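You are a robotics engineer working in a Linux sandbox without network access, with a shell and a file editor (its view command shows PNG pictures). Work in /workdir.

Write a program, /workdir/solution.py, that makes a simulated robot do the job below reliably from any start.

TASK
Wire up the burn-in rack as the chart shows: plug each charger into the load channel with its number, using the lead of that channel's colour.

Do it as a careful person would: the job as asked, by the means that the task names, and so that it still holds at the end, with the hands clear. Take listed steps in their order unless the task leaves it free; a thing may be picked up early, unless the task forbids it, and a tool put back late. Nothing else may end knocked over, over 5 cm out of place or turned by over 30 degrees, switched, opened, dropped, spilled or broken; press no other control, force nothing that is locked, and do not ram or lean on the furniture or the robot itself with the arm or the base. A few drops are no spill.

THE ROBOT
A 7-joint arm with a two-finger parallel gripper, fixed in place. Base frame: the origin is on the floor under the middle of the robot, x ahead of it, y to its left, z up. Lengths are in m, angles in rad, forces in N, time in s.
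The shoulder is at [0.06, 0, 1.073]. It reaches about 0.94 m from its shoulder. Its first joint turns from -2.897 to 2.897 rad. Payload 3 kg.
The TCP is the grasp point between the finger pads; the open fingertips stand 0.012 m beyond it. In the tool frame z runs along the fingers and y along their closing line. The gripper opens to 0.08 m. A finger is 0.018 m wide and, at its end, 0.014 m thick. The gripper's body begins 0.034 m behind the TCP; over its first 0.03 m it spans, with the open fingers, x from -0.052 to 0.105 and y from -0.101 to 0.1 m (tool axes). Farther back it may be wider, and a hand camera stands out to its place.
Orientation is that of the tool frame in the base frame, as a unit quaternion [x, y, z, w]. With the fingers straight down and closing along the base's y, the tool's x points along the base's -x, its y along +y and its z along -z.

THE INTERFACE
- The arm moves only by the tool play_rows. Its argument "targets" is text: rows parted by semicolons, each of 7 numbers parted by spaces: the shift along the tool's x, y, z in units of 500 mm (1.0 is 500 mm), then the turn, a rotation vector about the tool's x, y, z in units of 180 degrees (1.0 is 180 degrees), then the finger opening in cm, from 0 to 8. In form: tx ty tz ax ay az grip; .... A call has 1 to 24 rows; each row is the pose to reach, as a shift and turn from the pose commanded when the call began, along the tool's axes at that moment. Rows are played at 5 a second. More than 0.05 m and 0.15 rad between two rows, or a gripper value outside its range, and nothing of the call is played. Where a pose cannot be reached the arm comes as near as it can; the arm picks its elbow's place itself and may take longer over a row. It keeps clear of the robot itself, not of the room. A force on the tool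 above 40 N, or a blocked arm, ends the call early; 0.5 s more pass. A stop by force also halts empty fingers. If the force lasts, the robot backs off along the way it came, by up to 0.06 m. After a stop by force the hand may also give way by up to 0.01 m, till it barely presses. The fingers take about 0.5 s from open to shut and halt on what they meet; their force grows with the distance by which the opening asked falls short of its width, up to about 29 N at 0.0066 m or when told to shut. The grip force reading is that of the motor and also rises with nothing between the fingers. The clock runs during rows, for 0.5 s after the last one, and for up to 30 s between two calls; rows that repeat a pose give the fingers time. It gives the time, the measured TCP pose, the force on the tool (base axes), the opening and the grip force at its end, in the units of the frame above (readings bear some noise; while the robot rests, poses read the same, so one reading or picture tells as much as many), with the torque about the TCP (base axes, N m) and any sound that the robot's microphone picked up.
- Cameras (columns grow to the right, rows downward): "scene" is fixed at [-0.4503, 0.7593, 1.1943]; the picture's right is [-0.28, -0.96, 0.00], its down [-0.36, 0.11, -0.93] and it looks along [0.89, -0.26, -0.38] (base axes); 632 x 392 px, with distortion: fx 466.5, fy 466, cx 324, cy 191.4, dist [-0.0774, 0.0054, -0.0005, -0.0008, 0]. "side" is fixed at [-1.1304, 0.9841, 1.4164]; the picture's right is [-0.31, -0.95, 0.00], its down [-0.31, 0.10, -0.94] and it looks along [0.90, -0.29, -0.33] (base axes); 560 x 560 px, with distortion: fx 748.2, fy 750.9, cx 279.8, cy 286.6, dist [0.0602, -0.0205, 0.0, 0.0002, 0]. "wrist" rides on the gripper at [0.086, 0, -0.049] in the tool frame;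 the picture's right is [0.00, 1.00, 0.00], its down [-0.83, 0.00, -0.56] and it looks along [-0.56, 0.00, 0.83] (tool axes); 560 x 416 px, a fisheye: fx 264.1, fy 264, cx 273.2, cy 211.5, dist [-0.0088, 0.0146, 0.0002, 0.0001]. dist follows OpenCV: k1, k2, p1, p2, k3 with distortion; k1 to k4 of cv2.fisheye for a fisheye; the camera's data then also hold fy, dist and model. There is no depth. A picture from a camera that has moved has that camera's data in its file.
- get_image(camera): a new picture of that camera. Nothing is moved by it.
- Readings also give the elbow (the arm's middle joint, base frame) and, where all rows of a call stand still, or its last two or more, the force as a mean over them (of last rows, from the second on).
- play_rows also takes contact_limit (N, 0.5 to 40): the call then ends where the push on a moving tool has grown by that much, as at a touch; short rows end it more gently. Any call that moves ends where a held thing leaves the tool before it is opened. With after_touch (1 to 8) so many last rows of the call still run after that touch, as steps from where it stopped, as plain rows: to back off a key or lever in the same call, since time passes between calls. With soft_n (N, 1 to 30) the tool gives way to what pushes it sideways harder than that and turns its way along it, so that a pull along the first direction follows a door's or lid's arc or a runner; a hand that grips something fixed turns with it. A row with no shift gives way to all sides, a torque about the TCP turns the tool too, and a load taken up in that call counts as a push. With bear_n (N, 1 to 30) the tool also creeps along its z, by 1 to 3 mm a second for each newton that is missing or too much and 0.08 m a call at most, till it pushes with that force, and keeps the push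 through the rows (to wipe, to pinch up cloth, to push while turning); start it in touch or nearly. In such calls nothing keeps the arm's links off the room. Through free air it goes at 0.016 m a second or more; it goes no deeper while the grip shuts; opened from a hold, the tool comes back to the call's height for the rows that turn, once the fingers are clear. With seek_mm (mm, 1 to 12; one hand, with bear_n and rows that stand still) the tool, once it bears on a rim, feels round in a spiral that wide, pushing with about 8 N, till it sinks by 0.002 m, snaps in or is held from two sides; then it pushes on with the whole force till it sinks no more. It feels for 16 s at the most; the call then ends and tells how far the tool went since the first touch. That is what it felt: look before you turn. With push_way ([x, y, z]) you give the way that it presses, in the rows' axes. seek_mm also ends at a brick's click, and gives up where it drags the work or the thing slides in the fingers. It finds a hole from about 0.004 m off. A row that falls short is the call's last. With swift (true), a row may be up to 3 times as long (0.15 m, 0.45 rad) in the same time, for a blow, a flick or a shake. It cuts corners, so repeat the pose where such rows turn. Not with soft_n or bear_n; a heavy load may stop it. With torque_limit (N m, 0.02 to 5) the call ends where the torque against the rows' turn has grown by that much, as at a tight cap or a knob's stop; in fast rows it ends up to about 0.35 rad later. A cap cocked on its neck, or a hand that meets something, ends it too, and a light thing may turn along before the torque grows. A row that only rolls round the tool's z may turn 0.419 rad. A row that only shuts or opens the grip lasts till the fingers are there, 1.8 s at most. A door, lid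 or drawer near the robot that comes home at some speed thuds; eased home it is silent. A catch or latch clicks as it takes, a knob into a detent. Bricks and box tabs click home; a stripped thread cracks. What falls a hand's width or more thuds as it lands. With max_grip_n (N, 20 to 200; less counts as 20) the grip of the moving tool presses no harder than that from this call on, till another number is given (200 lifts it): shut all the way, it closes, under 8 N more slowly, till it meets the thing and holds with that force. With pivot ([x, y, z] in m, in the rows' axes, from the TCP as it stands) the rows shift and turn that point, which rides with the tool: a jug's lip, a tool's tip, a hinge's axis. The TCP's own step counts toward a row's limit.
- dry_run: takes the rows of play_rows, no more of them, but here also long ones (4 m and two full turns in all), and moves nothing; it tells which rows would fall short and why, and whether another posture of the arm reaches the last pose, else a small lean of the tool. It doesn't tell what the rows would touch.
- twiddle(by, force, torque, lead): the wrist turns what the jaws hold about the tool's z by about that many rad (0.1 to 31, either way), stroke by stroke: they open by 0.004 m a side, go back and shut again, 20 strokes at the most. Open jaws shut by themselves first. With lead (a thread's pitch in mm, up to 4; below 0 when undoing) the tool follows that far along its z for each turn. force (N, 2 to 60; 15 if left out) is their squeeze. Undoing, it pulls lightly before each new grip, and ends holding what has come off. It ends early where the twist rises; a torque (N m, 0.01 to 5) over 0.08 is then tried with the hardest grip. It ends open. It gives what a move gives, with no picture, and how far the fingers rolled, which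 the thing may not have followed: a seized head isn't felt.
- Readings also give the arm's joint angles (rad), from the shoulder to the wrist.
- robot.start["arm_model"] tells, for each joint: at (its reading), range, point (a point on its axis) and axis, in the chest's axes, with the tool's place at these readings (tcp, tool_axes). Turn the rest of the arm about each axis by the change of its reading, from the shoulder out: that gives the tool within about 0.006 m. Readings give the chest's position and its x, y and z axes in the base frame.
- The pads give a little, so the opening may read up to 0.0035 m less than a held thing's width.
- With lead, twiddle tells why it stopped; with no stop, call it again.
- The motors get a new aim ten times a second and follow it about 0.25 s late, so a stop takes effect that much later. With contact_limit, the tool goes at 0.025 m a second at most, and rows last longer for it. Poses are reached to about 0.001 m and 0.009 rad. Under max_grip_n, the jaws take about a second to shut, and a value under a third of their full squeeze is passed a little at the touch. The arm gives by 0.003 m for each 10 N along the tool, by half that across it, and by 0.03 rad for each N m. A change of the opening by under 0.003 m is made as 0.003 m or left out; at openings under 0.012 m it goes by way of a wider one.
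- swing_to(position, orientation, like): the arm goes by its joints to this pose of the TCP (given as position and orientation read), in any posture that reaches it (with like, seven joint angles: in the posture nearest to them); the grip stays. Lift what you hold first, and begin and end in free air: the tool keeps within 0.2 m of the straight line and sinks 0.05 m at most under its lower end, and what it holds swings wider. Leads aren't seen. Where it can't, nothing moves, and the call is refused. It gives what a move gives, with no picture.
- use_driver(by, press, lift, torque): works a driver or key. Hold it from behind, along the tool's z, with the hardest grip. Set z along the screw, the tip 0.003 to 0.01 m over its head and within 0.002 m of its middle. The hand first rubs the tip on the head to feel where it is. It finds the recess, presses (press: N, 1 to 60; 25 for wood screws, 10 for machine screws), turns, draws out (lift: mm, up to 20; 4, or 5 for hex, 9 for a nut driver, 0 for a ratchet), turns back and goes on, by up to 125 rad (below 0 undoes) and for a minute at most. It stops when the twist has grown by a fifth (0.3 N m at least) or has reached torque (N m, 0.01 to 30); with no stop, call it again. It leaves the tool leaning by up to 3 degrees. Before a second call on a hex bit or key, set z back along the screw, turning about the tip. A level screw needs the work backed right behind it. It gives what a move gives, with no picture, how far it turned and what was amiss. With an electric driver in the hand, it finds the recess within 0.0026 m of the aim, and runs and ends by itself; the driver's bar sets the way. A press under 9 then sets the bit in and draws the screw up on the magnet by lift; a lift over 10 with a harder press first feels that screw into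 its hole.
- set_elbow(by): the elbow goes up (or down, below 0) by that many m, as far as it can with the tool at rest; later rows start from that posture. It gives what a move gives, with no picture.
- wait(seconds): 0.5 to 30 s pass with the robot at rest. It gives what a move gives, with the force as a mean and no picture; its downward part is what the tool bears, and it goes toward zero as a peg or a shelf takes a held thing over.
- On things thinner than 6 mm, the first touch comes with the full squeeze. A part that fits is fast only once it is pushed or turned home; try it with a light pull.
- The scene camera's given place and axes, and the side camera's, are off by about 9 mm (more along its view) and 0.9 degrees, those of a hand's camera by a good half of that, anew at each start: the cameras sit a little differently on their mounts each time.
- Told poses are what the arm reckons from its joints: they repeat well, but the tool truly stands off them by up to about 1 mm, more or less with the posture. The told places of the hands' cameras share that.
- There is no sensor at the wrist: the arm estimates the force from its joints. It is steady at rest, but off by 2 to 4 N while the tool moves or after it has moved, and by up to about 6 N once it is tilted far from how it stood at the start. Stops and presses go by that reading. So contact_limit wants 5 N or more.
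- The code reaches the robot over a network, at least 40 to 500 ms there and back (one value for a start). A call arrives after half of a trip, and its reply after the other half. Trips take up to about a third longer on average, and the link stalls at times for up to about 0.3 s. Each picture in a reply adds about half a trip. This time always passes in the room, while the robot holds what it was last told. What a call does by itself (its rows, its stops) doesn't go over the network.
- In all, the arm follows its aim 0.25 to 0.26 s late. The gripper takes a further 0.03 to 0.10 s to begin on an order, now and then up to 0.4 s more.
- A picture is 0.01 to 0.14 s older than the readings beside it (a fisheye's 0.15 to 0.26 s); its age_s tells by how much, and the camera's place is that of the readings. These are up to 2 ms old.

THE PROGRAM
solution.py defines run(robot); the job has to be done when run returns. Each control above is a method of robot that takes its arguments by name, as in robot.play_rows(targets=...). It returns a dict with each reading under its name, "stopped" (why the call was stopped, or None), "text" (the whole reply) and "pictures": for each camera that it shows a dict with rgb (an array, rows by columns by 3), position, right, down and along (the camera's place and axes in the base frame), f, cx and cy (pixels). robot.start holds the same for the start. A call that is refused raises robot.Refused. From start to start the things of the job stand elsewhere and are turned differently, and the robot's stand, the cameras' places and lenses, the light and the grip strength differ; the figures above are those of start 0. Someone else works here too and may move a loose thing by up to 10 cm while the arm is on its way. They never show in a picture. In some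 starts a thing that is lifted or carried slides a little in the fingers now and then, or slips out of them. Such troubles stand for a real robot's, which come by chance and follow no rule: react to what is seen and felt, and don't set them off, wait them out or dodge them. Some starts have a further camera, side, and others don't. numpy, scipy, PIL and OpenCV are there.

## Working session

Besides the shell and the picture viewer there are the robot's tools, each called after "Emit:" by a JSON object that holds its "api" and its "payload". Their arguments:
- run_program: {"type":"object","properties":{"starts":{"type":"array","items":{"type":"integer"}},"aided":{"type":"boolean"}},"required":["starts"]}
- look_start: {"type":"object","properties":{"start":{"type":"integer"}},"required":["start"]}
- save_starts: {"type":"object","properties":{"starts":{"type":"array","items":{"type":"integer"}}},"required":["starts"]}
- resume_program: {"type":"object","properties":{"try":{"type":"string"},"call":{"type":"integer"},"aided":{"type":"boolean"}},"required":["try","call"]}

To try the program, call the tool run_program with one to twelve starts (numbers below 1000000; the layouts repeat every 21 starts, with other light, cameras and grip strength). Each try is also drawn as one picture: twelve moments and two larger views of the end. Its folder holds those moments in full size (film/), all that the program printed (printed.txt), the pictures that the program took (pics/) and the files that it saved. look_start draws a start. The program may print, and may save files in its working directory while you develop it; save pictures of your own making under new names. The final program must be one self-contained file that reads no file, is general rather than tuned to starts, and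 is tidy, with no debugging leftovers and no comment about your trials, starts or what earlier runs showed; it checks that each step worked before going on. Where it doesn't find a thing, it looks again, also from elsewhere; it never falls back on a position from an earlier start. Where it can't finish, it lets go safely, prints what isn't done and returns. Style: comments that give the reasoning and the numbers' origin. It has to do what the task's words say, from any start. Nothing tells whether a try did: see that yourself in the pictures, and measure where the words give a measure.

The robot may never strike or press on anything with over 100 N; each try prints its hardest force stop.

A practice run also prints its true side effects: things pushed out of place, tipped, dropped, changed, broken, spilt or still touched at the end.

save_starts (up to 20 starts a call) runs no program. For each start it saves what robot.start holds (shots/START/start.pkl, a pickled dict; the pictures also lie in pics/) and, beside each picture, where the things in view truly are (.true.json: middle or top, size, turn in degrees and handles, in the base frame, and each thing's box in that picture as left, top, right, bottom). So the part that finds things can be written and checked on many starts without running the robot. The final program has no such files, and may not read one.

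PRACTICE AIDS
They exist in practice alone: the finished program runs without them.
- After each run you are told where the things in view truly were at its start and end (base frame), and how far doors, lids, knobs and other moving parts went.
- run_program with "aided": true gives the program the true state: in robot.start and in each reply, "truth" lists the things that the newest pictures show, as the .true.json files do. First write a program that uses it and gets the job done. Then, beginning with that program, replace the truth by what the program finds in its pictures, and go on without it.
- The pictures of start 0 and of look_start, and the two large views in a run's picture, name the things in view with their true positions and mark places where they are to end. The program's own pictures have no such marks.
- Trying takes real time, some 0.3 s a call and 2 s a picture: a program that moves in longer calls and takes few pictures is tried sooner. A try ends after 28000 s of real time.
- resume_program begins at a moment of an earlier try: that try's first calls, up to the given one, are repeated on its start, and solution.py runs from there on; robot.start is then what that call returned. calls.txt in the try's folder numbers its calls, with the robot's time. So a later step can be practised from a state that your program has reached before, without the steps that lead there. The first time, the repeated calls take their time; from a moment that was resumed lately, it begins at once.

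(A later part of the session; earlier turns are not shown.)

Emit:
{"api": "run_program", "payload": {"starts": [86,135,136,137,138,139,140,141,142,143,144,145]}}

```text
start 86: the program ran to its end; ended at 861 s after 453 calls; force stops 0; side effects: none; picture: runs/047_start86/film.png
truly, at the start (base frame, m): red lead middle [0.051, 0.589, 0.742]; red flat plug middle [0.106, 0.664, 0.745], turned -49.0 degrees; red barrel plug middle [0.133, 0.634, 0.745], turned -49.0 degrees; yellow lead middle [-0.1, 0.681, 0.742]; yellow flat plug middle [-0.043, 0.756, 0.745], turned -50.0 degrees; yellow barrel plug middle [-0.017, 0.725, 0.745], turned -50.0 degrees; green lead middle [0.143, 0.431, 0.742]; green flat plug middle [0.2, 0.503, 0.745], turned -49.0 degrees; green barrel plug middle [0.227, 0.476, 0.745], turned -53.0 degrees; blue lead middle [-0.032, 0.637, 0.742]; blue flat plug middle [0.025, 0.71, 0.745], turned -50.0 degrees; blue barrel plug middle [0.051, 0.68, 0.745], turned -50.0 degrees; orange lead middle [0.261, 0.294, 0.742]; orange flat plug middle [0.325, 0.363, 0.745], turned -56.0 degrees; orange barrel plug middle [0.348, 0.33, 0.745], turned -56.0 degrees; white lead middle [0.08, 0.474, 0.742]
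truly, at the end (base frame, m): red lead middle [0.09, 0.728, 0.786]; red flat plug middle [0.15, 0.796, 0.852], turned -45.0 degrees; red barrel plug middle [0.084, 0.73, 0.772], turned -90.0 degrees; yellow lead middle [0.11, 0.712, 0.79]; yellow flat plug middle [0.194, 0.753, 0.852], turned -45.0 degrees; yellow barrel plug middle [0.127, 0.686, 0.771], turned -45.0 degrees; green lead middle [0.161, 0.648, 0.787]; green flat plug middle [0.237, 0.709, 0.852], turned -45.0 degrees; green barrel plug middle [0.171, 0.642, 0.772], turned -45.0 degrees; blue lead middle [0.215, 0.596, 0.782]; blue flat plug middle [0.281, 0.665, 0.852], turned -45.0 degrees; blue barrel plug middle [0.215, 0.598, 0.772], turned -48.0 degrees; orange lead middle [0.252, 0.557, 0.785]; orange flat plug middle [0.325, 0.621, 0.852], turned -45.0 degrees; orange barrel plug middle [0.259, 0.554, 0.772], turned -45.0 degrees; white lead middle [0.298, 0.515, 0.788]
sim 861 real 990 cpu 67 swing swing swing swing swing move_aside swing

start 135: the program ran to its end; ended at 1074 s after 526 calls; force stops 0; side effects: none; picture: runs/047_start135/film.png
truly, at the start (base frame, m): red lead middle [0.434, 0.449, 0.742]; red flat plug middle [0.527, 0.453, 0.745], turned -100.0 degrees; red barrel plug middle [0.521, 0.414, 0.745], turned -100.0 degrees; yellow lead middle [0.463, 0.633, 0.742]; yellow flat plug middle [0.551, 0.666, 0.745], turned -82.0 degrees; yellow barrel plug middle [0.557, 0.626, 0.745], turned -82.0 degrees; green lead middle [0.449, 0.246, 0.742]; green flat plug middle [0.542, 0.26, 0.745], turned -94.0 degrees; green barrel plug middle [0.539, 0.22, 0.745], turned -94.0 degrees; blue lead middle [0.413, 0.554, 0.742]; blue flat plug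 middle [0.506, 0.554, 0.745], turned -103.0 degrees; blue barrel plug middle [0.498, 0.515, 0.745], turned -103.0 degrees; orange lead middle [0.38, 0.069, 0.742]; orange flat plug middle [0.473, 0.082, 0.745], turned -95.0 degrees; orange barrel plug middle [0.47, 0.042, 0.745], turned -95.0 degrees; white lead middle [0.428, 0.38, 0.742]
truly, at the end (base frame, m): red lead middle [0.578, 0.501, 0.787]; red flat plug middle [0.669, 0.507, 0.852], turned -90.0 degrees; red barrel plug middle [0.575, 0.506, 0.772], turned -129.0 degrees; yellow lead middle [0.582, 0.477, 0.791]; yellow flat plug middle [0.669, 0.445, 0.852], turned -91.0 degrees; yellow barrel plug middle [0.575, 0.445, 0.772], turned -90.0 degrees; green lead middle [0.573, 0.383, 0.782]; green flat plug middle [0.669, 0.383, 0.852], turned -90.0 degrees; green barrel plug middle [0.576, 0.383, 0.772], turned -84.0 degrees; blue lead middle [0.578, 0.314, 0.785]; blue flat plug middle [0.669, 0.321, 0.852], turned -90.0 degrees; blue barrel plug middle [0.576, 0.32, 0.772], turned -92.0 degrees; orange lead middle [0.582, 0.288, 0.788]; orange flat plug middle [0.669, 0.259, 0.852], turned -90.0 degrees; orange barrel plug middle [0.576, 0.259, 0.772], turned -90.0 degrees; white lead middle [0.579, 0.193, 0.787]
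sim 1074 real 1132 cpu 68 swing move_aside swing drag drag drag drag [#444 take: its flat plug can't be gripped] swing press

start 136: the program ran to its end; ended at 1218 s after 652 calls; force stops 1, the hardest at 40 N; side effects: none; picture: runs/047_start136/film.png
truly, at the start (base frame, m): red lead middle [0.184, 0.469, 0.742]; red flat plug middle [0.221, 0.555, 0.745], turned -35.0 degrees; red barrel plug middle [0.254, 0.532, 0.745], turned -35.0 degrees; yellow lead middle [0.052, 0.681, 0.742]; yellow flat plug middle [0.086, 0.768, 0.745], turned -34.0 degrees; yellow barrel plug middle [0.119, 0.746, 0.745], turned -34.0 degrees; green lead middle [0.326, 0.341, 0.742]; green flat plug middle [0.343, 0.433, 0.745], turned -26.0 degrees; green barrel plug middle [0.38, 0.419, 0.745], turned -23.0 degrees; blue lead middle [0.11, 0.601, 0.742]; blue flat plug middle [0.16, 0.68, 0.745], turned -44.0 degrees; blue barrel plug middle [0.189, 0.652, 0.745], turned -44.0 degrees; orange lead middle [0.39, 0.209, 0.742]; orange flat plug middle [0.458, 0.274, 0.745], turned -59.0 degrees; orange barrel plug middle [0.479, 0.24, 0.746], turned -59.0 degrees; white lead middle [0.28, 0.434, 0.742]
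truly, at the end (base frame, m): red lead middle [0.23, 0.654, 0.784]; red flat plug middle [0.306, 0.72, 0.852], turned -45.0 degrees; red barrel plug middle [0.225, 0.659, 0.772], turned -44.0 degrees; yellow lead middle [0.273, 0.61, 0.785]; yellow flat plug middle [0.35, 0.676, 0.852], turned -45.0 degrees; yellow barrel plug middle [0.269, 0.615, 0.772], turned -41.0 degrees; green lead middle [0.311, 0.571, 0.787]; green flat plug middle [0.394, 0.633, 0.852], turned -45.0 degrees; green barrel plug middle [0.313, 0.572, 0.772], turned -45.0 degrees; blue lead middle [0.353, 0.529, 0.79]; blue flat plug middle [0.438, 0.589, 0.852], turned -45.0 degrees; blue barrel plug middle [0.357, 0.528, 0.772], turned -44.0 degrees; orange lead middle [0.401, 0.486, 0.793]; orange flat plug middle [0.481, 0.545, 0.852], turned -45.0 degrees; orange barrel plug middle [0.401, 0.483, 0.772], turned -43.0 degrees; white lead middle [0.432, 0.465, 0.792]
sim 1218 real 1284 cpu 107 swing swing move_aside move_aside [#146 shut_on: the fingers shut to 0.0102 m] swing move_aside move_aside move_aside [#367 take: its barrel plug can't be gripped] [#379 take: its barrel plug can't be gripped] unplug rehang swing [#504 take: its barrel plug can't be gripped] [#516 take: its barrel plug can't be gripped] unplug [#543 take: its barrel plug can't be gripped] drag

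start 137: the program ran to its end; ended at 1115 s after 556 calls; force stops 0; side effects: none; picture: runs/047_start137/film.png
truly, at the start (base frame, m): red lead middle [0.19, 0.517, 0.742]; red flat plug middle [0.244, 0.593, 0.745], turned -47.0 degrees; red barrel plug middle [0.271, 0.564, 0.745], turned -47.0 degrees; yellow lead middle [0.074, 0.704, 0.742]; yellow flat plug middle [0.138, 0.772, 0.745], turned -56.0 degrees; yellow barrel plug middle [0.161, 0.739, 0.745], turned -56.0 degrees; green lead middle [0.346, 0.399, 0.742]; green flat plug middle [0.397, 0.478, 0.745], turned -46.0 degrees; green barrel plug middle [0.425, 0.449, 0.745], turned -46.0 degrees; blue lead middle [0.145, 0.587, 0.742]; blue flat plug middle [0.187, 0.67, 0.745], turned -39.0 degrees; blue barrel plug middle [0.218, 0.645, 0.745], turned -39.0 degrees; orange lead middle [0.484, 0.271, 0.744]; orange flat plug middle [0.519, 0.359, 0.745], turned -34.0 degrees; orange barrel plug middle [0.553, 0.335, 0.746], turned -35.0 degrees; white lead middle [0.275, 0.439, 0.742]
truly, at the end (base frame, m): red lead middle [0.247, 0.695, 0.786]; red flat plug middle [0.326, 0.761, 0.852], turned -45.0 degrees; red barrel plug middle [0.238, 0.701, 0.772], turned -52.0 degrees; yellow lead middle [0.283, 0.656, 0.79]; yellow flat plug middle [0.37, 0.717, 0.852], turned -45.0 degrees; yellow barrel plug middle [0.283, 0.658, 0.772], turned -45.0 degrees; green lead middle [0.33, 0.609, 0.788]; green flat plug middle [0.414, 0.674, 0.852], turned -45.0 degrees; green barrel plug middle [0.327, 0.614, 0.771], turned -44.0 degrees; blue lead middle [0.373, 0.568, 0.791]; blue flat plug middle [0.458, 0.63, 0.852], turned -45.0 degrees; blue barrel plug middle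 [0.371, 0.57, 0.772], turned -44.0 degrees; orange lead middle [0.416, 0.527, 0.789]; orange flat plug middle [0.502, 0.586, 0.852], turned -45.0 degrees; orange barrel plug middle [0.415, 0.527, 0.772], turned -45.0 degrees; white lead middle [0.458, 0.481, 0.789]
sim 1115 real 1112 cpu 94 swing move_aside move_aside move_aside [#235 choose: there is no room to grip its lead] swing [#264 take: its flat plug can't be gripped] lay_anew swing swing press

start 138: the program ran to its end; ended at 1270 s after 634 calls; force stops 0; side effects: none; picture: runs/047_start138/film.png
truly, at the start (base frame, m): red lead middle [0.176, 0.523, 0.742]; red flat plug middle [0.203, 0.612, 0.745], turned -29.0 degrees; red barrel plug middle [0.238, 0.593, 0.745], turned -29.0 degrees; yellow lead middle [0.018, 0.636, 0.742]; yellow flat plug middle [0.043, 0.726, 0.745], turned -28.0 degrees; yellow barrel plug middle [0.078, 0.708, 0.745], turned -28.0 degrees; green lead middle [0.283, 0.422, 0.742]; green flat plug middle [0.333, 0.502, 0.745], turned -45.0 degrees; green barrel plug middle [0.362, 0.474, 0.745], turned -45.0 degrees; blue lead middle [0.115, 0.563, 0.742]; blue flat plug middle [0.129, 0.655, 0.745], turned -20.0 degrees; blue barrel plug middle [0.166, 0.641, 0.745], turned -20.0 degrees; orange lead middle [0.356, 0.254, 0.742]; orange flat plug middle [0.432, 0.31, 0.745], turned -66.0 degrees; orange barrel plug middle [0.448, 0.273, 0.745], turned -66.0 degrees; white lead middle [0.236, 0.464, 0.742]
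truly, at the end (base frame, m): red lead middle [0.184, 0.688, 0.788]; red flat plug middle [0.256, 0.761, 0.852], turned -45.0 degrees; red barrel plug middle [0.165, 0.709, 0.772], turned -112.0 degrees; yellow lead middle [0.21, 0.674, 0.791]; yellow flat plug middle [0.299, 0.717, 0.852], turned -45.0 degrees; yellow barrel plug middle [0.209, 0.666, 0.772], turned -44.0 degrees; green lead middle [0.256, 0.618, 0.79]; green flat plug middle [0.343, 0.674, 0.852], turned -45.0 degrees; green barrel plug middle [0.253, 0.622, 0.772], turned -45.0 degrees; blue lead middle [0.3, 0.576, 0.791]; blue flat plug middle [0.387, 0.63, 0.852], turned -45.0 degrees; blue barrel plug middle [0.297, 0.579, 0.772], turned -45.0 degrees; orange lead middle [0.344, 0.53, 0.789]; orange flat plug middle [0.431, 0.586, 0.851], turned -45.0 degrees; orange barrel plug middle [0.341, 0.535, 0.772], turned -45.0 degrees; white lead middle [0.39, 0.484, 0.787]
sim 1270 real 1308 cpu 99 swing [#75 plug_barrel: its barrel plug didn't go in] swing [#126 shut_on: the fingers shut to 0.0144 m] lay_anew lay_anew move_aside [#269 take: its barrel plug can't be gripped] [#281 take: its barrel plug can't be gripped] unplug rehang [#371 plug_flat: its flat plug didn't go in] swing swing

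start 139: the program ran to its end; ended at 1029 s after 553 calls; force stops 4, the hardest at 40 N; side effects: none; picture: runs/047_start139/film.png
truly, at the start (base frame, m): red lead middle [0.066, 0.512, 0.742]; red flat plug middle [0.131, 0.578, 0.745], turned -57.0 degrees; red barrel plug middle [0.153, 0.545, 0.745], turned -57.0 degrees; yellow lead middle [-0.039, 0.777, 0.742]; yellow flat plug middle [0.041, 0.826, 0.745], turned -71.0 degrees; yellow barrel plug middle [0.054, 0.788, 0.745], turned -71.0 degrees; green lead middle [0.238, 0.428, 0.742]; green flat plug middle [0.288, 0.507, 0.745], turned -45.0 degrees; green barrel plug middle [0.317, 0.479, 0.745], turned -45.0 degrees; blue lead middle [0.038, 0.602, 0.742]; blue flat plug middle [0.099, 0.673, 0.745], turned -53.0 degrees; blue barrel plug middle [0.123, 0.642, 0.745], turned -53.0 degrees; orange lead middle [0.361, 0.31, 0.742]; orange flat plug middle [0.417, 0.386, 0.745], turned -49.0 degrees; orange barrel plug middle [0.443, 0.355, 0.745], turned -49.0 degrees; white lead middle [0.204, 0.501, 0.742]
truly, at the end (base frame, m): red lead middle [0.145, 0.745, 0.788]; red flat plug middle [0.22, 0.796, 0.852], turned -45.0 degrees; red barrel plug middle [0.156, 0.733, 0.771], turned -45.0 degrees; yellow lead middle [0.199, 0.686, 0.782]; yellow flat plug middle [0.264, 0.752, 0.852], turned -44.0 degrees; yellow barrel plug middle [0.2, 0.689, 0.771], turned -46.0 degrees; green lead middle [0.245, 0.64, 0.783]; green flat plug middle [0.308, 0.709, 0.852], turned -45.0 degrees; green barrel plug middle [0.244, 0.645, 0.772], turned -43.0 degrees; blue lead middle [0.29, 0.592, 0.783]; blue flat plug middle [0.352, 0.665, 0.852], turned -45.0 degrees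; blue barrel plug middle [0.287, 0.601, 0.772], turned -55.0 degrees; orange lead middle [0.332, 0.556, 0.785]; orange flat plug middle [0.396, 0.621, 0.852], turned -45.0 degrees; orange barrel plug middle [0.331, 0.557, 0.772], turned -45.0 degrees; white lead middle [0.372, 0.511, 0.781]
sim 1029 real 1064 cpu 75 swing move_aside [#73 shut_on: the fingers shut to 0.0100 m] swing swing swing drag drag [#452 choose: there is no room to grip its lead] [#468 shut_on: the fingers shut to 0.0117 m] swing lay_anew swing

start 140: the program ran to its end; ended at 908 s after 439 calls; force stops 0; side effects: none; picture: runs/047_start140/film.png
truly, at the start (base frame, m): red lead middle [0.097, 0.378, 0.742]; red flat plug middle [0.133, 0.464, 0.745], turned -36.0 degrees; red barrel plug middle [0.167, 0.441, 0.745], turned -35.0 degrees; yellow lead middle [-0.109, 0.693, 0.742]; yellow flat plug middle [-0.041, 0.757, 0.745], turned -60.0 degrees; yellow barrel plug middle [-0.02, 0.722, 0.745], turned -60.0 degrees; green lead middle [0.209, 0.413, 0.742]; green flat plug middle [0.245, 0.499, 0.745], turned -35.0 degrees; green barrel plug middle [0.278, 0.476, 0.745], turned -35.0 degrees; blue lead middle [-0.025, 0.567, 0.742]; blue flat plug middle [0.021, 0.648, 0.745], turned -42.0 degrees; blue barrel plug middle [0.051, 0.621, 0.745], turned -42.0 degrees; orange lead middle [0.321, 0.204, 0.742]; orange flat plug middle [0.336, 0.296, 0.745], turned -22.0 degrees; orange barrel plug middle [0.374, 0.281, 0.745], turned -22.0 degrees; white lead middle [0.122, 0.459, 0.742]
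truly, at the end (base frame, m): red lead middle [0.111, 0.699, 0.785]; red flat plug middle [0.185, 0.761, 0.852], turned -45.0 degrees; red barrel plug middle [0.119, 0.695, 0.772], turned -45.0 degrees; yellow lead middle [0.165, 0.651, 0.786]; yellow flat plug middle [0.229, 0.717, 0.852], turned -45.0 degrees; yellow barrel plug middle [0.163, 0.65, 0.772], turned 5.0 degrees; green lead middle [0.192, 0.631, 0.787]; green flat plug middle [0.273, 0.673, 0.852], turned -45.0 degrees; green barrel plug middle [0.206, 0.607, 0.771], turned -45.0 degrees; blue lead middle [0.242, 0.568, 0.786]; blue flat plug middle [0.316, 0.63, 0.852], turned -45.0 degrees; blue barrel plug middle [0.25, 0.563, 0.772], turned -45.0 degrees; orange lead middle [0.289, 0.52, 0.783]; orange flat plug middle [0.36, 0.586, 0.852], turned -45.0 degrees; orange barrel plug middle [0.294, 0.519, 0.772], turned -45.0 degrees; white lead middle [0.333, 0.475, 0.783]
sim 908 real 978 cpu 63 swing swing swing swing press

start 141: the program ran to its end; ended at 915 s after 463 calls; force stops 0; side effects: none; picture: runs/047_start141/film.png
truly, at the start (base frame, m): red lead middle [0.06, 0.581, 0.742]; red flat plug middle [0.141, 0.628, 0.745], turned -72.0 degrees; red barrel plug middle [0.153, 0.59, 0.745], turned -72.0 degrees; yellow lead middle [-0.109, 0.703, 0.742]; yellow flat plug middle [-0.038, 0.764, 0.745], turned -63.0 degrees; yellow barrel plug middle [-0.019, 0.728, 0.745], turned -63.0 degrees; green lead middle [0.177, 0.426, 0.742]; green flat plug middle [0.25, 0.484, 0.745], turned -65.0 degrees; green barrel plug middle [0.268, 0.448, 0.745], turned -65.0 degrees; blue lead middle [-0.057, 0.584, 0.743]; blue flat plug middle [0.027, 0.624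, 0.745], turned -77.0 degrees; blue barrel plug middle [0.036, 0.585, 0.746], turned -77.0 degrees; orange lead middle [0.293, 0.259, 0.742]; orange flat plug middle [0.361, 0.323, 0.745], turned -60.0 degrees; orange barrel plug middle [0.381, 0.289, 0.745], turned -60.0 degrees; white lead middle [0.117, 0.429, 0.744]
truly, at the end (base frame, m): red lead middle [0.115, 0.703, 0.791]; red flat plug middle [0.185, 0.761, 0.852], turned -45.0 degrees; red barrel plug middle [0.119, 0.695, 0.772], turned -45.0 degrees; yellow lead middle [0.159, 0.654, 0.787]; yellow flat plug middle [0.229, 0.717, 0.852], turned -45.0 degrees; yellow barrel plug middle [0.163, 0.651, 0.772], turned -44.0 degrees; green lead middle [0.191, 0.631, 0.789]; green flat plug middle [0.273, 0.673, 0.852], turned -45.0 degrees; green barrel plug middle [0.207, 0.607, 0.772], turned -45.0 degrees; blue lead middle [0.244, 0.567, 0.787]; blue flat plug middle [0.317, 0.63, 0.852], turned -45.0 degrees; blue barrel plug middle [0.251, 0.563, 0.772], turned -43.0 degrees; orange lead middle [0.285, 0.531, 0.786]; orange flat plug middle [0.361, 0.586, 0.852], turned -45.0 degrees; orange barrel plug middle [0.295, 0.519, 0.772], turned -45.0 degrees; white lead middle [0.33, 0.478, 0.785]
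sim 915 real 1030 cpu 60 swing unplug swing swing swing press

start 142: the program ran to its end; ended at 828 s after 441 calls; force stops 0; side effects: none; picture: runs/047_start142/film.png
truly, at the start (base frame, m): red lead middle [0.182, 0.52, 0.742]; red flat plug middle [0.192, 0.614, 0.745], turned -18.0 degrees; red barrel plug middle [0.23, 0.599, 0.745], turned -18.0 degrees; yellow lead middle [0.043, 0.771, 0.742]; yellow flat plug middle [0.122, 0.822, 0.745], turned -70.0 degrees; yellow barrel plug middle [0.136, 0.784, 0.745], turned -70.0 degrees; green lead middle [0.289, 0.426, 0.742]; green flat plug middle [0.347, 0.499, 0.745], turned -51.0 degrees; green barrel plug middle [0.372, 0.469, 0.745], turned -51.0 degrees; blue lead middle [0.04, 0.595, 0.742]; blue flat plug middle [0.104, 0.664, 0.745], turned -55.0 degrees; blue barrel plug middle [0.127, 0.631, 0.745], turned -55.0 degrees; orange lead middle [0.313, 0.247, 0.742]; orange flat plug middle [0.377, 0.316, 0.746], turned -56.0 degrees; orange barrel plug middle [0.4, 0.281, 0.746], turned -55.0 degrees; white lead middle [0.184, 0.459, 0.744]
truly, at the end (base frame, m): red lead middle [0.197, 0.693, 0.786]; red flat plug middle [0.256, 0.761, 0.852], turned -45.0 degrees; red barrel plug middle [0.19, 0.694, 0.772], turned -78.0 degrees; yellow lead middle [0.215, 0.678, 0.792]; yellow flat plug middle [0.3, 0.717, 0.852], turned -45.0 degrees; yellow barrel plug middle [0.234, 0.651, 0.772], turned -45.0 degrees; green lead middle [0.271, 0.607, 0.784]; green flat plug middle [0.344, 0.673, 0.852], turned -45.0 degrees; green barrel plug middle [0.278, 0.607, 0.772], turned -45.0 degrees; blue lead middle [0.326, 0.555, 0.782]; blue flat plug middle [0.387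, 0.63, 0.852], turned -45.0 degrees; blue barrel plug middle [0.322, 0.563, 0.772], turned 133.0 degrees; orange lead middle [0.394, 0.491, 0.794]; orange flat plug middle [0.431, 0.586, 0.852], turned 135.0 degrees; orange barrel plug middle [0.366, 0.519, 0.772], turned 135.0 degrees; white lead middle [0.394, 0.479, 0.79]
sim 828 real 968 cpu 69 swing move_aside swing swing

start 143: the program ran to its end; ended at 1073 s after 550 calls; force stops 0; side effects: none; picture: runs/047_start143/film.png
truly, at the start (base frame, m): red lead middle [0.227, 0.48, 0.743]; red flat plug middle [0.223, 0.573, 0.745], turned -8.0 degrees; red barrel plug middle [0.261, 0.566, 0.746], turned -12.0 degrees; yellow lead middle [0.145, 0.705, 0.742]; yellow flat plug middle [0.137, 0.798, 0.745], turned -7.0 degrees; yellow barrel plug middle [0.176, 0.793, 0.745], turned -7.0 degrees; green lead middle [0.328, 0.407, 0.742]; green flat plug middle [0.371, 0.491, 0.745], turned -40.0 degrees; green barrel plug middle [0.402, 0.465, 0.745], turned -40.0 degrees; blue lead middle [0.125, 0.632, 0.743]; blue flat plug middle [0.193, 0.695, 0.745], turned -60.0 degrees; blue barrel plug middle [0.214, 0.661, 0.745], turned -60.0 degrees; orange lead middle [0.492, 0.269, 0.744]; orange flat plug middle [0.513, 0.361, 0.745], turned -27.0 degrees; orange barrel plug middle [0.548, 0.344, 0.746], turned -23.0 degrees; white lead middle [0.275, 0.494, 0.743]
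truly, at the end (base frame, m): red lead middle [0.256, 0.683, 0.787]; red flat plug middle [0.327, 0.761, 0.852], turned -45.0 degrees; red barrel plug middle [0.266, 0.676, 0.772], turned -44.0 degrees; yellow lead middle [0.301, 0.644, 0.79]; yellow flat plug middle [0.37, 0.717, 0.852], turned -45.0 degrees; yellow barrel plug middle [0.31, 0.632, 0.772], turned -43.0 degrees; green lead middle [0.338, 0.615, 0.788]; green flat plug middle [0.414, 0.673, 0.852], turned -45.0 degrees; green barrel plug middle [0.355, 0.589, 0.772], turned -44.0 degrees; blue lead middle [0.386, 0.559, 0.788]; blue flat plug middle [0.458, 0.63, 0.852], turned -45.0 degrees; blue barrel plug middle [0.399, 0.546, 0.772], turned -44.0 degrees; orange lead middle [0.434, 0.505, 0.784]; orange flat plug middle [0.502, 0.585, 0.852], turned -45.0 degrees; orange barrel plug middle [0.444, 0.503, 0.771], turned -44.0 degrees; white lead middle [0.487, 0.471, 0.791]
sim 1072 real 1119 cpu 85 swing move_aside move_aside drag drag drag drag [#261 take: its flat plug can't be gripped] swing move_aside drag swing

start 144: the program ran to its end; ended at 951 s after 466 calls; force stops 0; side effects: none; picture: runs/047_start144/film.png
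truly, at the start (base frame, m): red lead middle [0.378, 0.219, 0.744]; red flat plug middle [0.455, 0.276, 0.745], turned -63.0 degrees; red barrel plug middle [0.467, 0.236, 0.745], turned -63.0 degrees; yellow lead middle [0.357, 0.524, 0.742]; yellow flat plug middle [0.425, 0.589, 0.745], turned -59.0 degrees; yellow barrel plug middle [0.446, 0.555, 0.745], turned -59.0 degrees; green lead middle [0.574, 0.144, 0.742]; green flat plug middle [0.622, 0.224, 0.745], turned -43.0 degrees; green barrel plug middle [0.651, 0.197, 0.745], turned -43.0 degrees; blue lead middle [0.374, 0.243, 0.743]; blue flat plug middle [0.388, 0.333, 0.745], turned -26.0 degrees; blue barrel plug middle [0.427, 0.321, 0.745], turned -20.0 degrees; orange lead middle [0.675, -0.039, 0.742]; orange flat plug middle [0.711, 0.048, 0.745], turned -35.0 degrees; orange barrel plug middle [0.744, 0.025, 0.745], turned -35.0 degrees; white lead middle [0.514, 0.202, 0.742]
truly, at the end (base frame, m): red lead middle [0.464, 0.416, 0.786]; red flat plug middle [0.539, 0.478, 0.852], turned -45.0 degrees; red barrel plug middle [0.473, 0.412, 0.772], turned -45.0 degrees; yellow lead middle [0.511, 0.368, 0.784]; yellow flat plug middle [0.583, 0.434, 0.852], turned -45.0 degrees; yellow barrel plug middle [0.516, 0.368, 0.772], turned -45.0 degrees; green lead middle [0.557, 0.321, 0.783]; green flat plug middle [0.627, 0.39, 0.852], turned -45.0 degrees; green barrel plug middle [0.56, 0.324, 0.773], turned -121.0 degrees; blue lead middle [0.591, 0.29, 0.788]; blue flat plug middle [0.671, 0.346, 0.852], turned -45.0 degrees; blue barrel plug middle [0.604, 0.28, 0.772], turned -45.0 degrees; orange lead middle [0.618, 0.264, 0.796]; orange flat plug middle [0.714, 0.303, 0.852],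 turned -45.0 degrees; orange barrel plug middle [0.648, 0.236, 0.772], turned -45.0 degrees; white lead middle [0.659, 0.216, 0.798]
sim 951 real 1001 cpu 75 swing move_aside move_aside [#313 shut_on: the fingers didn't get down]

start 145: the program ran to its end; ended at 1603 s after 717 calls; force stops 0; side effects: none; picture: runs/047_start145/film.png
truly, at the start (base frame, m): red lead middle [0.395, 0.355, 0.744]; red flat plug middle [0.484, 0.383, 0.745], turned -84.0 degrees; red barrel plug middle [0.488, 0.343, 0.746], turned -85.0 degrees; yellow lead middle [0.391, 0.499, 0.743]; yellow flat plug middle [0.456, 0.567, 0.745], turned -57.0 degrees; yellow barrel plug middle [0.478, 0.533, 0.746], turned -56.0 degrees; green lead middle [0.437, 0.235, 0.742]; green flat plug middle [0.53, 0.225, 0.745], turned -108.0 degrees; green barrel plug middle [0.517, 0.187, 0.745], turned -108.0 degrees; blue lead middle [0.418, 0.472, 0.744]; blue flat plug middle [0.51, 0.463, 0.745], turned -108.0 degrees; blue barrel plug middle [0.499, 0.425, 0.745], turned -107.0 degrees; orange lead middle [0.384, -0.026, 0.742]; orange flat plug middle [0.468, 0.015, 0.745], turned -77.0 degrees; orange barrel plug middle [0.478, -0.024, 0.745], turned -77.0 degrees; white lead middle [0.419, 0.313, 0.742]
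truly, at the end (base frame, m): red lead middle [0.575, 0.456, 0.782]; red flat plug middle [0.669, 0.457, 0.852], turned -90.0 degrees; red barrel plug middle [0.575, 0.457, 0.772], turned -89.0 degrees; yellow lead middle [0.573, 0.369, 0.79]; yellow flat plug middle [0.669, 0.395, 0.852], turned 89.0 degrees; yellow barrel plug middle [0.575, 0.395, 0.772], turned 132.0 degrees; green lead middle [0.573, 0.338, 0.784]; green flat plug middle [0.669, 0.333, 0.852], turned -90.0 degrees; green barrel plug middle [0.575, 0.333, 0.772], turned -90.0 degrees; blue lead middle [0.572, 0.284, 0.788]; blue flat plug middle [0.669, 0.271, 0.852], turned -90.0 degrees; blue barrel plug middle [0.576, 0.271, 0.772], turned -90.0 degrees; orange lead middle [0.572, 0.214, 0.784]; orange flat plug middle [0.669, 0.209, 0.852], turned -90.0 degrees; orange barrel plug middle [0.575, 0.209, 0.772], turned -90.0 degrees; white lead middle [0.573, 0.161, 0.79]
sim 1603 real 1550 cpu 84 swing swing unplug swing [#154 plug_barrel: its barrel plug didn't go in] [#200 plug_barrel: its barrel plug didn't go in] unplug [#217 plug_flat: the hand was stopped, or lost what it held] swing move_aside swing swing swing lay_anew lay_anew swing [#604 look_for: its flat plug isn't in sight] [#618 look_for: its flat plug isn't in sight] lay_anew unplug swing
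```

```bash
cd /workdir && python3 fin3.py runs/047_start86 runs/047_start135 runs/047_start136 runs/047_start137 runs/047_start138 runs/047_start139 && cp v/a.png v/b.png && python3 fin3.py runs/047_start14[0-5]
```

```text
(no output)
```

View /workdir/v/b.png

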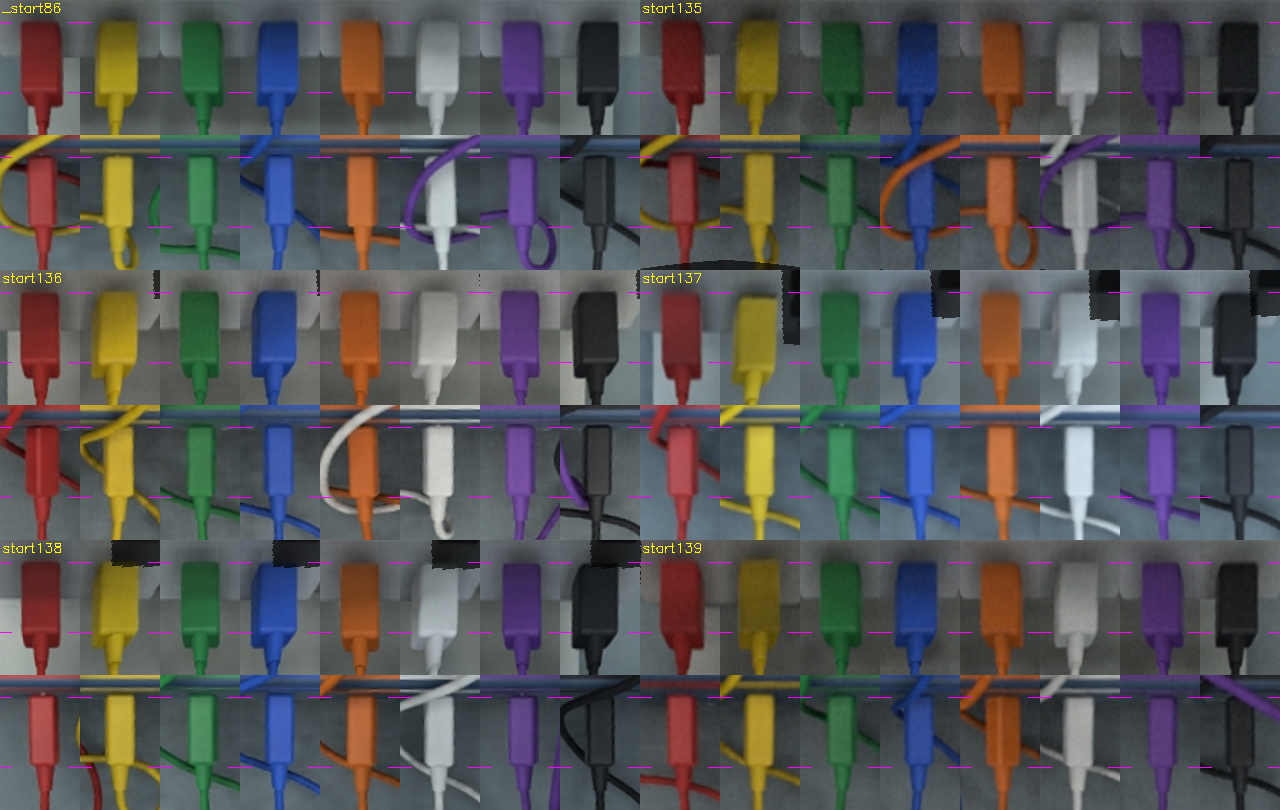

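View /workdir/v/a.png

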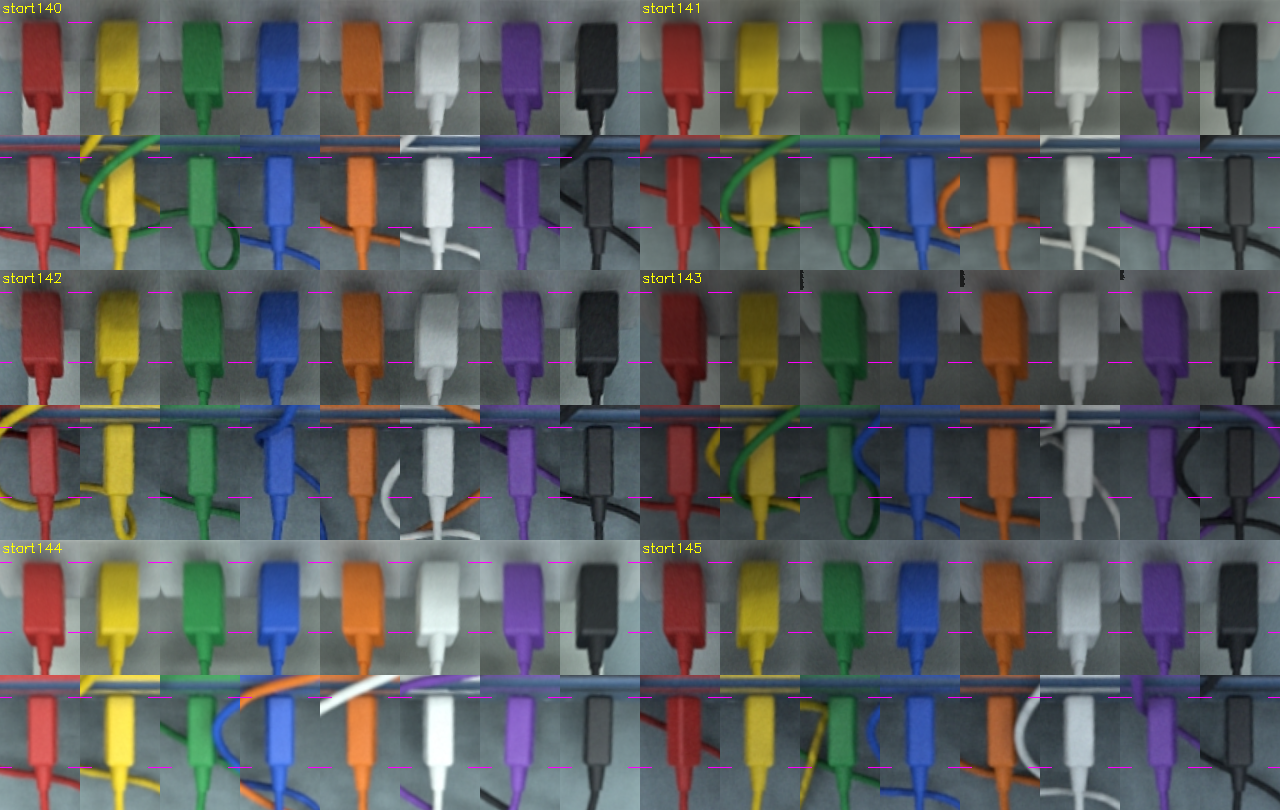

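```bash
cd /workdir && for s in 135 137 140 141; do echo == $s; n=$(grep -n "> inspect" runs/047_start$s/log.txt | tail -1 | cut -d: -f1); tail -n +$n runs/047_start$s/log.txt | grep -E "look w|> press|heard|< gap|stopped" | sed -e 's/ Q \[[^]]*\]//' | cut -c1-170 | awk '/< gap/{printf "%s ", $3; next} {print ""; printf "%s | ", $0}'; echo; done
```

```text
== 135

   look w107 [-0.1858, 0.0718, 0.1608] t 1030.8 | -0.002 -0.002 -0.0015 -0.0025 
   look w108 [-0.0619, 0.0694, 0.1601] t 1033.4 | -0.0015 -0.001 -0.001 0.0015 
   > press 3 1 0.0015  | 
     #508 t1047 24 at [-31.8, -21.2, 39.8] miss 9.1 h0.01 t0.10 q7 0.59 F [-1.4, -6.0, 0.7] w 0.011 {'contact_limit': 24} stopped in row 21: the force on the tool changed | 
   look w109 [0.0627, 0.0693, 0.1603] t 1056.7 | -0.001 -0.002 -0.0015 0.0 
   look w110 [0.1856, 0.0697, 0.1603] t 1059.3 | -0.001 -0.0005 -0.002 0.0 
   look w111 [-0.1857, 0.0704, 0.1603] t 1063.1 | -0.001 -0.002 -0.001 -0.0025 
   look w112 [-0.0624, 0.0702, 0.1607] t 1065.7 | -0.0015 -0.001 -0.001 0.0045 
   look w113 [0.062, 0.0705, 0.1594] t 1068.3 | -0.001 -0.002 -0.0015 0.0 
   look w114 [0.1862, 0.07, 0.1598] t 1070.9 | -0.001 -0.0005 -0.002 0.0005 
== 137

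   look w129 [-0.1807, 0.0612, 0.1601] t 1077.7 | -0.001 -0.001 0.001 
   > press 1 0 0.001  | 
     #538 t1090 24 at [-134.5, 83.5, 120.5] miss 7.2 h0.00 t0.09 q7 0.43 F [2.2, -5.0, 5.0] w 0.0149 {'contact_limit': 24} stopped in row 21: the force on the tool change | -0.0015 
   look w130 [-0.0622, 0.0694, 0.1613] t 1095.7 | -0.001 -0.0015 -0.001 -0.001 
   look w131 [0.0623, 0.0698, 0.1595] t 1098.2 | -0.0005 -0.002 -0.001 -0.0015 
   look w132 [0.1862, 0.0704, 0.1604] t 1100.6 | -0.001 -0.001 -0.0015 0.0005 
   look w133 [-0.1815, 0.0597, 0.1599] t 1104.3 | -0.0015 -0.0005 -0.001 -0.0015 
   look w134 [-0.0628, 0.071, 0.1606] t 1106.5 | -0.001 -0.001 -0.001 -0.001 
   look w135 [0.0621, 0.0699, 0.1598] t 1109.1 | -0.001 -0.002 -0.001 -0.0015 
   look w136 [0.1862, 0.0695, 0.1598] t 1111.5 | -0.0005 -0.0015 -0.0015 0.0 
== 140

   look w089 [-0.1868, 0.0695, 0.1589] t 859.8 | -0.0015 -0.0005 -0.001 0.0015 
   > press 1 1 0.0015  | 
     #419 t878 24 at [-155.4, -21.2, 39.6] miss 8.9 h-0.00 t0.10 q7 0.63 F [0.4, -1.4, 1.2] w 0.011 {'contact_limit': 24} stopped in row 21: the force on the tool changed | 
   look w090 [-0.0621, 0.0696, 0.1606] t 887.0 | -0.0015 -0.0005 -0.0015 -0.001 
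   look w091 [0.0614, 0.0694, 0.1598] t 889.5 | -0.0005 -0.001 -0.0015 -0.0005 
   look w092 [0.1858, 0.0699, 0.1594] t 892.1 | -0.0005 -0.001 -0.0015 0.0 
   look w093 [-0.1854, 0.0713, 0.1604] t 895.8 | -0.0015 -0.001 -0.0005 -0.001 
   look w094 [-0.0622, 0.0693, 0.1604] t 898.3 | -0.0015 -0.0005 -0.0015 -0.001 
   look w095 [0.062, 0.0701, 0.1599] t 900.9 | -0.001 -0.0015 -0.001 -0.001 
   look w096 [0.1863, 0.0697, 0.1596] t 903.4 | -0.0005 -0.001 -0.0015 0.0 
== 141

   look w091 [-0.1854, 0.0701, 0.1602] t 869.5 | -0.001 -0.001 -0.0005 0.001 
   > press 1 1 0.001  | 
     #443 t887 24 at [-155.9, -21.3, 40.4] miss 8.2 h0.00 t0.09 q7 0.78 F [1.8, -0.5, -0.1] w 0.0118 {'contact_limit': 24} stopped in row 23: the force on the tool change | 
   look w092 [-0.0616, 0.0701, 0.1602] t 896.7 | -0.001 -0.0005 -0.001 -0.0005 
   look w093 [0.0619, 0.0702, 0.1604] t 899.0 | -0.001 -0.002 -0.002 -0.001 
   look w094 [0.1855, 0.0704, 0.1595] t 901.3 | -0.0005 -0.0005 -0.0015 0.0005 
   look w095 [-0.1857, 0.0694, 0.1607] t 904.9 | -0.001 -0.001 -0.0005 -0.002 
   look w096 [-0.0618, 0.07, 0.1605] t 907.2 | -0.0015 -0.0005 -0.001 -0.0005 
   look w097 [0.0616, 0.0698, 0.1598] t 909.5 | -0.0015 -0.002 -0.002 -0.001 
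   look w098 [0.1864, 0.0699, 0.1606] t 911.8 | -0.001 -0.0005 -0.002 0.0 
```

```bash
cd /workdir && for s in 136 139; do echo == $s; grep -nE "above 40|40 N|blocked" runs/047_start$s/log.txt | grep -v "^.*stops so far.*XX" | grep -E "stopped" | sed -e 's/ Q \[[^]]*\]//' | cut -c1-330; done
```

```text
== 136
279:           #146 t280 3 at [-198.3, -169.8, 14.8] miss 0.2 h3.38 t-0.01 q7 -2.29 F [0.9, -2.4, 4.2] w 0.0102  stops so far: 1, the hardest at 40 N stopped in row 1: the force on the tool passed its limit at 40 N (the readings are from after the stop); the commanded pose is now the measured one
556:       #292 t569 24 at [-16.5, 82.5, 121.0] miss 5.8 h0.00 t0.10 q7 0.09 F [-0.8, -3.1, 0.5] w 0.015 {'contact_limit': 24} heard: snap stops so far: 1, the hardest at 40 N stopped in row 23: the force on the tool changed by as much as was asked; the commanded pose now lies on the row's line, as far along as the tool got
586:         #310 t604 24 at [-30.7, -23.6, 39.1] miss 11.8 h-0.00 t0.06 q7 -0.03 F [0.7, -2.1, 3.4] w 0.0099 {'contact_limit': 24} stops so far: 1, the hardest at 40 N stopped in row 18: the force on the tool changed by as much as was asked; the commanded pose now lies on the row's line, as far along as the tool got
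589:         #313 t616 6 at [-30.2, -17.9, 41.4] miss 6.9 h0.01 t0.01 q7 -0.03 F [-1.3, -9.9, 2.2] w 0.0099 {'seek_mm': 4, 'bear_n': 24} the tool went since the first touch: [0.0048, 0.004, 0.0022] heard: snap stops so far: 1, the hardest at 40 N stopped in row 6: it sank and bears again, or is held from two sides; the commanded
743:       #401 t766 24 at [-78.8, 77.4, 120.4] miss 7.2 h-0.00 t0.10 q7 0.09 F [0.5, -4.0, 1.7] w 0.015 {'contact_limit': 24} heard: snap stops so far: 1, the hardest at 40 N stopped in row 22: the force on the tool changed by as much as was asked; the commanded pose now lies on the row's line, as far along as the tool got
773:         #419 t803 24 at [-92.8, -19.5, 41.8] miss 7.3 h-0.00 t0.06 q7 0.01 F [-0.6, -2.2, 0.8] w 0.0099 {'contact_limit': 24} heard: snap stops so far: 1, the hardest at 40 N stopped in row 23: the force on the tool changed by as much as was asked; the commanded pose now lies on the row's line, as far along as the tool got
974:       #538 t1016 24 at [169.4, 77.8, 120.9] miss 6.5 h0.00 t0.09 q7 -0.00 F [-2.0, -3.5, 3.4] w 0.015 {'contact_limit': 24} heard: snap stops so far: 1, the hardest at 40 N stopped in row 23: the force on the tool changed by as much as was asked; the commanded pose now lies on the row's line, as far along as the tool got
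1044:       #578 t1081 24 at [231.6, 80.6, 120.6] miss 12.8 h-0.00 t0.10 q7 0.05 F [-0.3, -8.0, 2.4] w 0.015 {'contact_limit': 24} stops so far: 1, the hardest at 40 N stopped in row 17: the force on the tool changed by as much as was asked; the commanded pose now lies on the row's line, as far along as the tool got
1047:       #581 t1092 6 at [231.2, 89.6, 122.1] miss 10.6 h-0.01 t0.08 q7 0.07 F [-1.0, -8.8, -0.5] w 0.015 {'seek_mm': 4, 'bear_n': 24} the tool went since the first touch: [0.0046, 0.0055, 0.0002] heard: snap stops so far: 1, the hardest at 40 N stopped in row 6: it sank and bears again, or is held from two sides; the command
1077:         #599 t1127 24 at [217.4, -28.9, 43.3] miss 15.7 h0.00 t0.14 q7 -0.21 F [0.4, -4.1, 4.2] w 0.0099 {'contact_limit': 24} stops so far: 1, the hardest at 40 N stopped in row 14: the force on the tool changed by as much as was asked; the commanded pose now lies on the row's line, as far along as the tool got
1080:         #602 t1137 6 at [217.5, -24.3, 45.0] miss 5.9 h0.00 t0.07 q7 -0.19 F [-0.9, -10.8, 3.7] w 0.0099 {'seek_mm': 4, 'bear_n': 24} the tool went since the first touch: [0.0038, 0.0038, 0.0019] stops so far: 1, the hardest at 40 N stopped in row 6: it sank and bears again, or is held from two sides; the commanded pose is
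1134:     #636 t1197 24 at [155.2, -19.5, 40.3] miss 7.6 h-0.00 t0.07 q7 -0.07 F [0.8, -5.2, 1.2] w 0.0102 {'contact_limit': 24} heard: snap stops so far: 1, the hardest at 40 N stopped in row 22: the force on the tool changed by as much as was asked; the commanded pose now lies on the row's line, as far along as the tool got
== 139
136:           #73 t131 3 at [-57.4, -171.9, 14.7] miss 0.5 h3.33 t0.09 q7 -2.30 F [-0.6, -0.7, 1.5] w 0.01  stops so far: 1, the hardest at 40 N stopped in row 1: the force on the tool passed its limit at 40 N (the readings are from after the stop); the commanded pose is now the measured one
180:     #102 t194 24 at [-30.4, -20.3, 38.8] miss 7.2 h0.00 t0.13 q7 0.40 F [0.8, -3.0, 1.2] w 0.01 {'contact_limit': 24} heard: snap stops so far: 1, the hardest at 40 N stopped in row 22: the force on the tool changed by as much as was asked; the commanded pose now lies on the row's line, as far along as the tool got
272:         #149 t286 24 at [-216.6, -23.2, 35.0] miss 11.3 h-0.00 t0.08 q7 0.60 F [-0.8, -2.8, 0.4] w 0.01 {'contact_limit': 24} stops so far: 1, the hardest at 40 N stopped in row 20: the force on the tool changed by as much as was asked; the commanded pose now lies on the row's line, as far along as the tool got
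275:         #152 t298 6 at [-216.3, -22.7, 33.5] miss 1.9 h0.00 t0.13 q7 0.63 F [-0.8, -9.9, -1.3] w 0.01 {'seek_mm': 4, 'bear_n': 24} the tool went since the first touch: [0.0015, 0.0012, -0.0009] stops so far: 1, the hardest at 40 N stopped in row 6: it sank and bears again, or is held from two sides; the commanded pose is no
278:         #155 t302 6 at [-217.2, -19.1, 30.7] miss 3.9 h-0.00 t0.25 q7 0.69 F [6.5, -24.1, 5.8] w 0.01 {'bear_n': 24} stops so far: 2, the hardest at 40 N stopped in row 5: the force on the tool passed its limit at 40 N (the readings are from after the stop); the commanded pose is now the measured one
370:         #204 t396 24 at [-93.6, -21.4, 41.2] miss 11.2 h-0.02 t0.05 q7 0.31 F [2.2, -2.8, 1.4] w 0.01 {'contact_limit': 24} stops so far: 2, the hardest at 40 N stopped in row 18: the force on the tool changed by as much as was asked; the commanded pose now lies on the row's line, as far along as the tool got
373:         #207 t407 6 at [-93.7, -16.3, 43.1] miss 7.0 h-0.01 t0.01 q7 0.33 F [2.2, -9.5, -0.4] w 0.01 {'seek_mm': 4, 'bear_n': 24} the tool went since the first touch: [0.0044, 0.0042, 0.0022] heard: snap stops so far: 2, the hardest at 40 N stopped in row 6: it sank and bears again, or is held from two sides; the commanded 
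551:         #305 t589 24 at [216.7, -28.8, 42.1] miss 15.5 h-0.01 t0.14 q7 -0.36 F [1.8, -4.0, 3.5] w 0.01 {'contact_limit': 24} stops so far: 2, the hardest at 40 N stopped in row 14: the force on the tool changed by as much as was asked; the commanded pose now lies on the row's line, as far along as the tool got
554:         #308 t594 6 at [216.8, -20.1, 42.2] miss 11.0 h-0.01 t0.13 q7 -0.34 F [0.9, -11.1, 1.6] w 0.01 {'seek_mm': 4, 'bear_n': 24} the tool went since the first touch: [0.0056, 0.0054, 0.0004] heard: snap stops so far: 2, the hardest at 40 N stopped in row 6: it sank and bears again, or is held from two sides; the commande
693:       #387 t733 24 at [-154.7, 69.2, 122.0] miss 12.5 h-0.00 t0.55 q7 0.99 F [2.0, -6.4, 0.5] w 0.015 {'contact_limit': 24} stops so far: 2, the hardest at 40 N stopped in row 16: the force on the tool changed by as much as was asked; the commanded pose now lies on the row's line, as far along as the tool got
696:       #390 t744 6 at [-153.9, 74.0, 123.5] miss 6.5 h0.03 t0.51 q7 0.90 F [1.4, -9.9, -1.3] w 0.015 {'seek_mm': 4, 'bear_n': 24} the tool went since the first touch: [0.0051, 0.0038, 0.0015] heard: snap stops so far: 2, the hardest at 40 N stopped in row 6: it sank and bears again, or is held from two sides; the commanded p
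830:       #468 t869 3 at [381.0, -109.6, 13.9] miss 0.6 h3.19 t0.09 q7 -3.08 F [1.0, -2.2, 6.9] w 0.0117  stops so far: 3, the hardest at 40 N stopped in row 1: the force on the tool passed its limit at 40 N (the readings are from after the stop); the commanded pose is now the measured one
833:   #469 t869 3 at [381.2, -109.2, 13.0] miss 1.0 h3.19 t0.09 q7 -3.08 F [-2.3, -11.3, 29.9] w 0.0117  stops so far: 4, the hardest at 40 N stopped in row 1: the force on the tool passed its limit at 40 N (the readings are from after the stop); the commanded pose is now the measured one
934:         #534 t1003 24 at [154.8, -19.3, 40.7] miss 6.8 h-0.01 t0.09 q7 -0.48 F [1.3, -1.8, -0.2] w 0.01 {'contact_limit': 24} heard: snap stops so far: 4, the hardest at 40 N stopped in row 23: the force on the tool changed by as much as was asked; the commanded pose now lies on the row's line, as far along as the tool got
```

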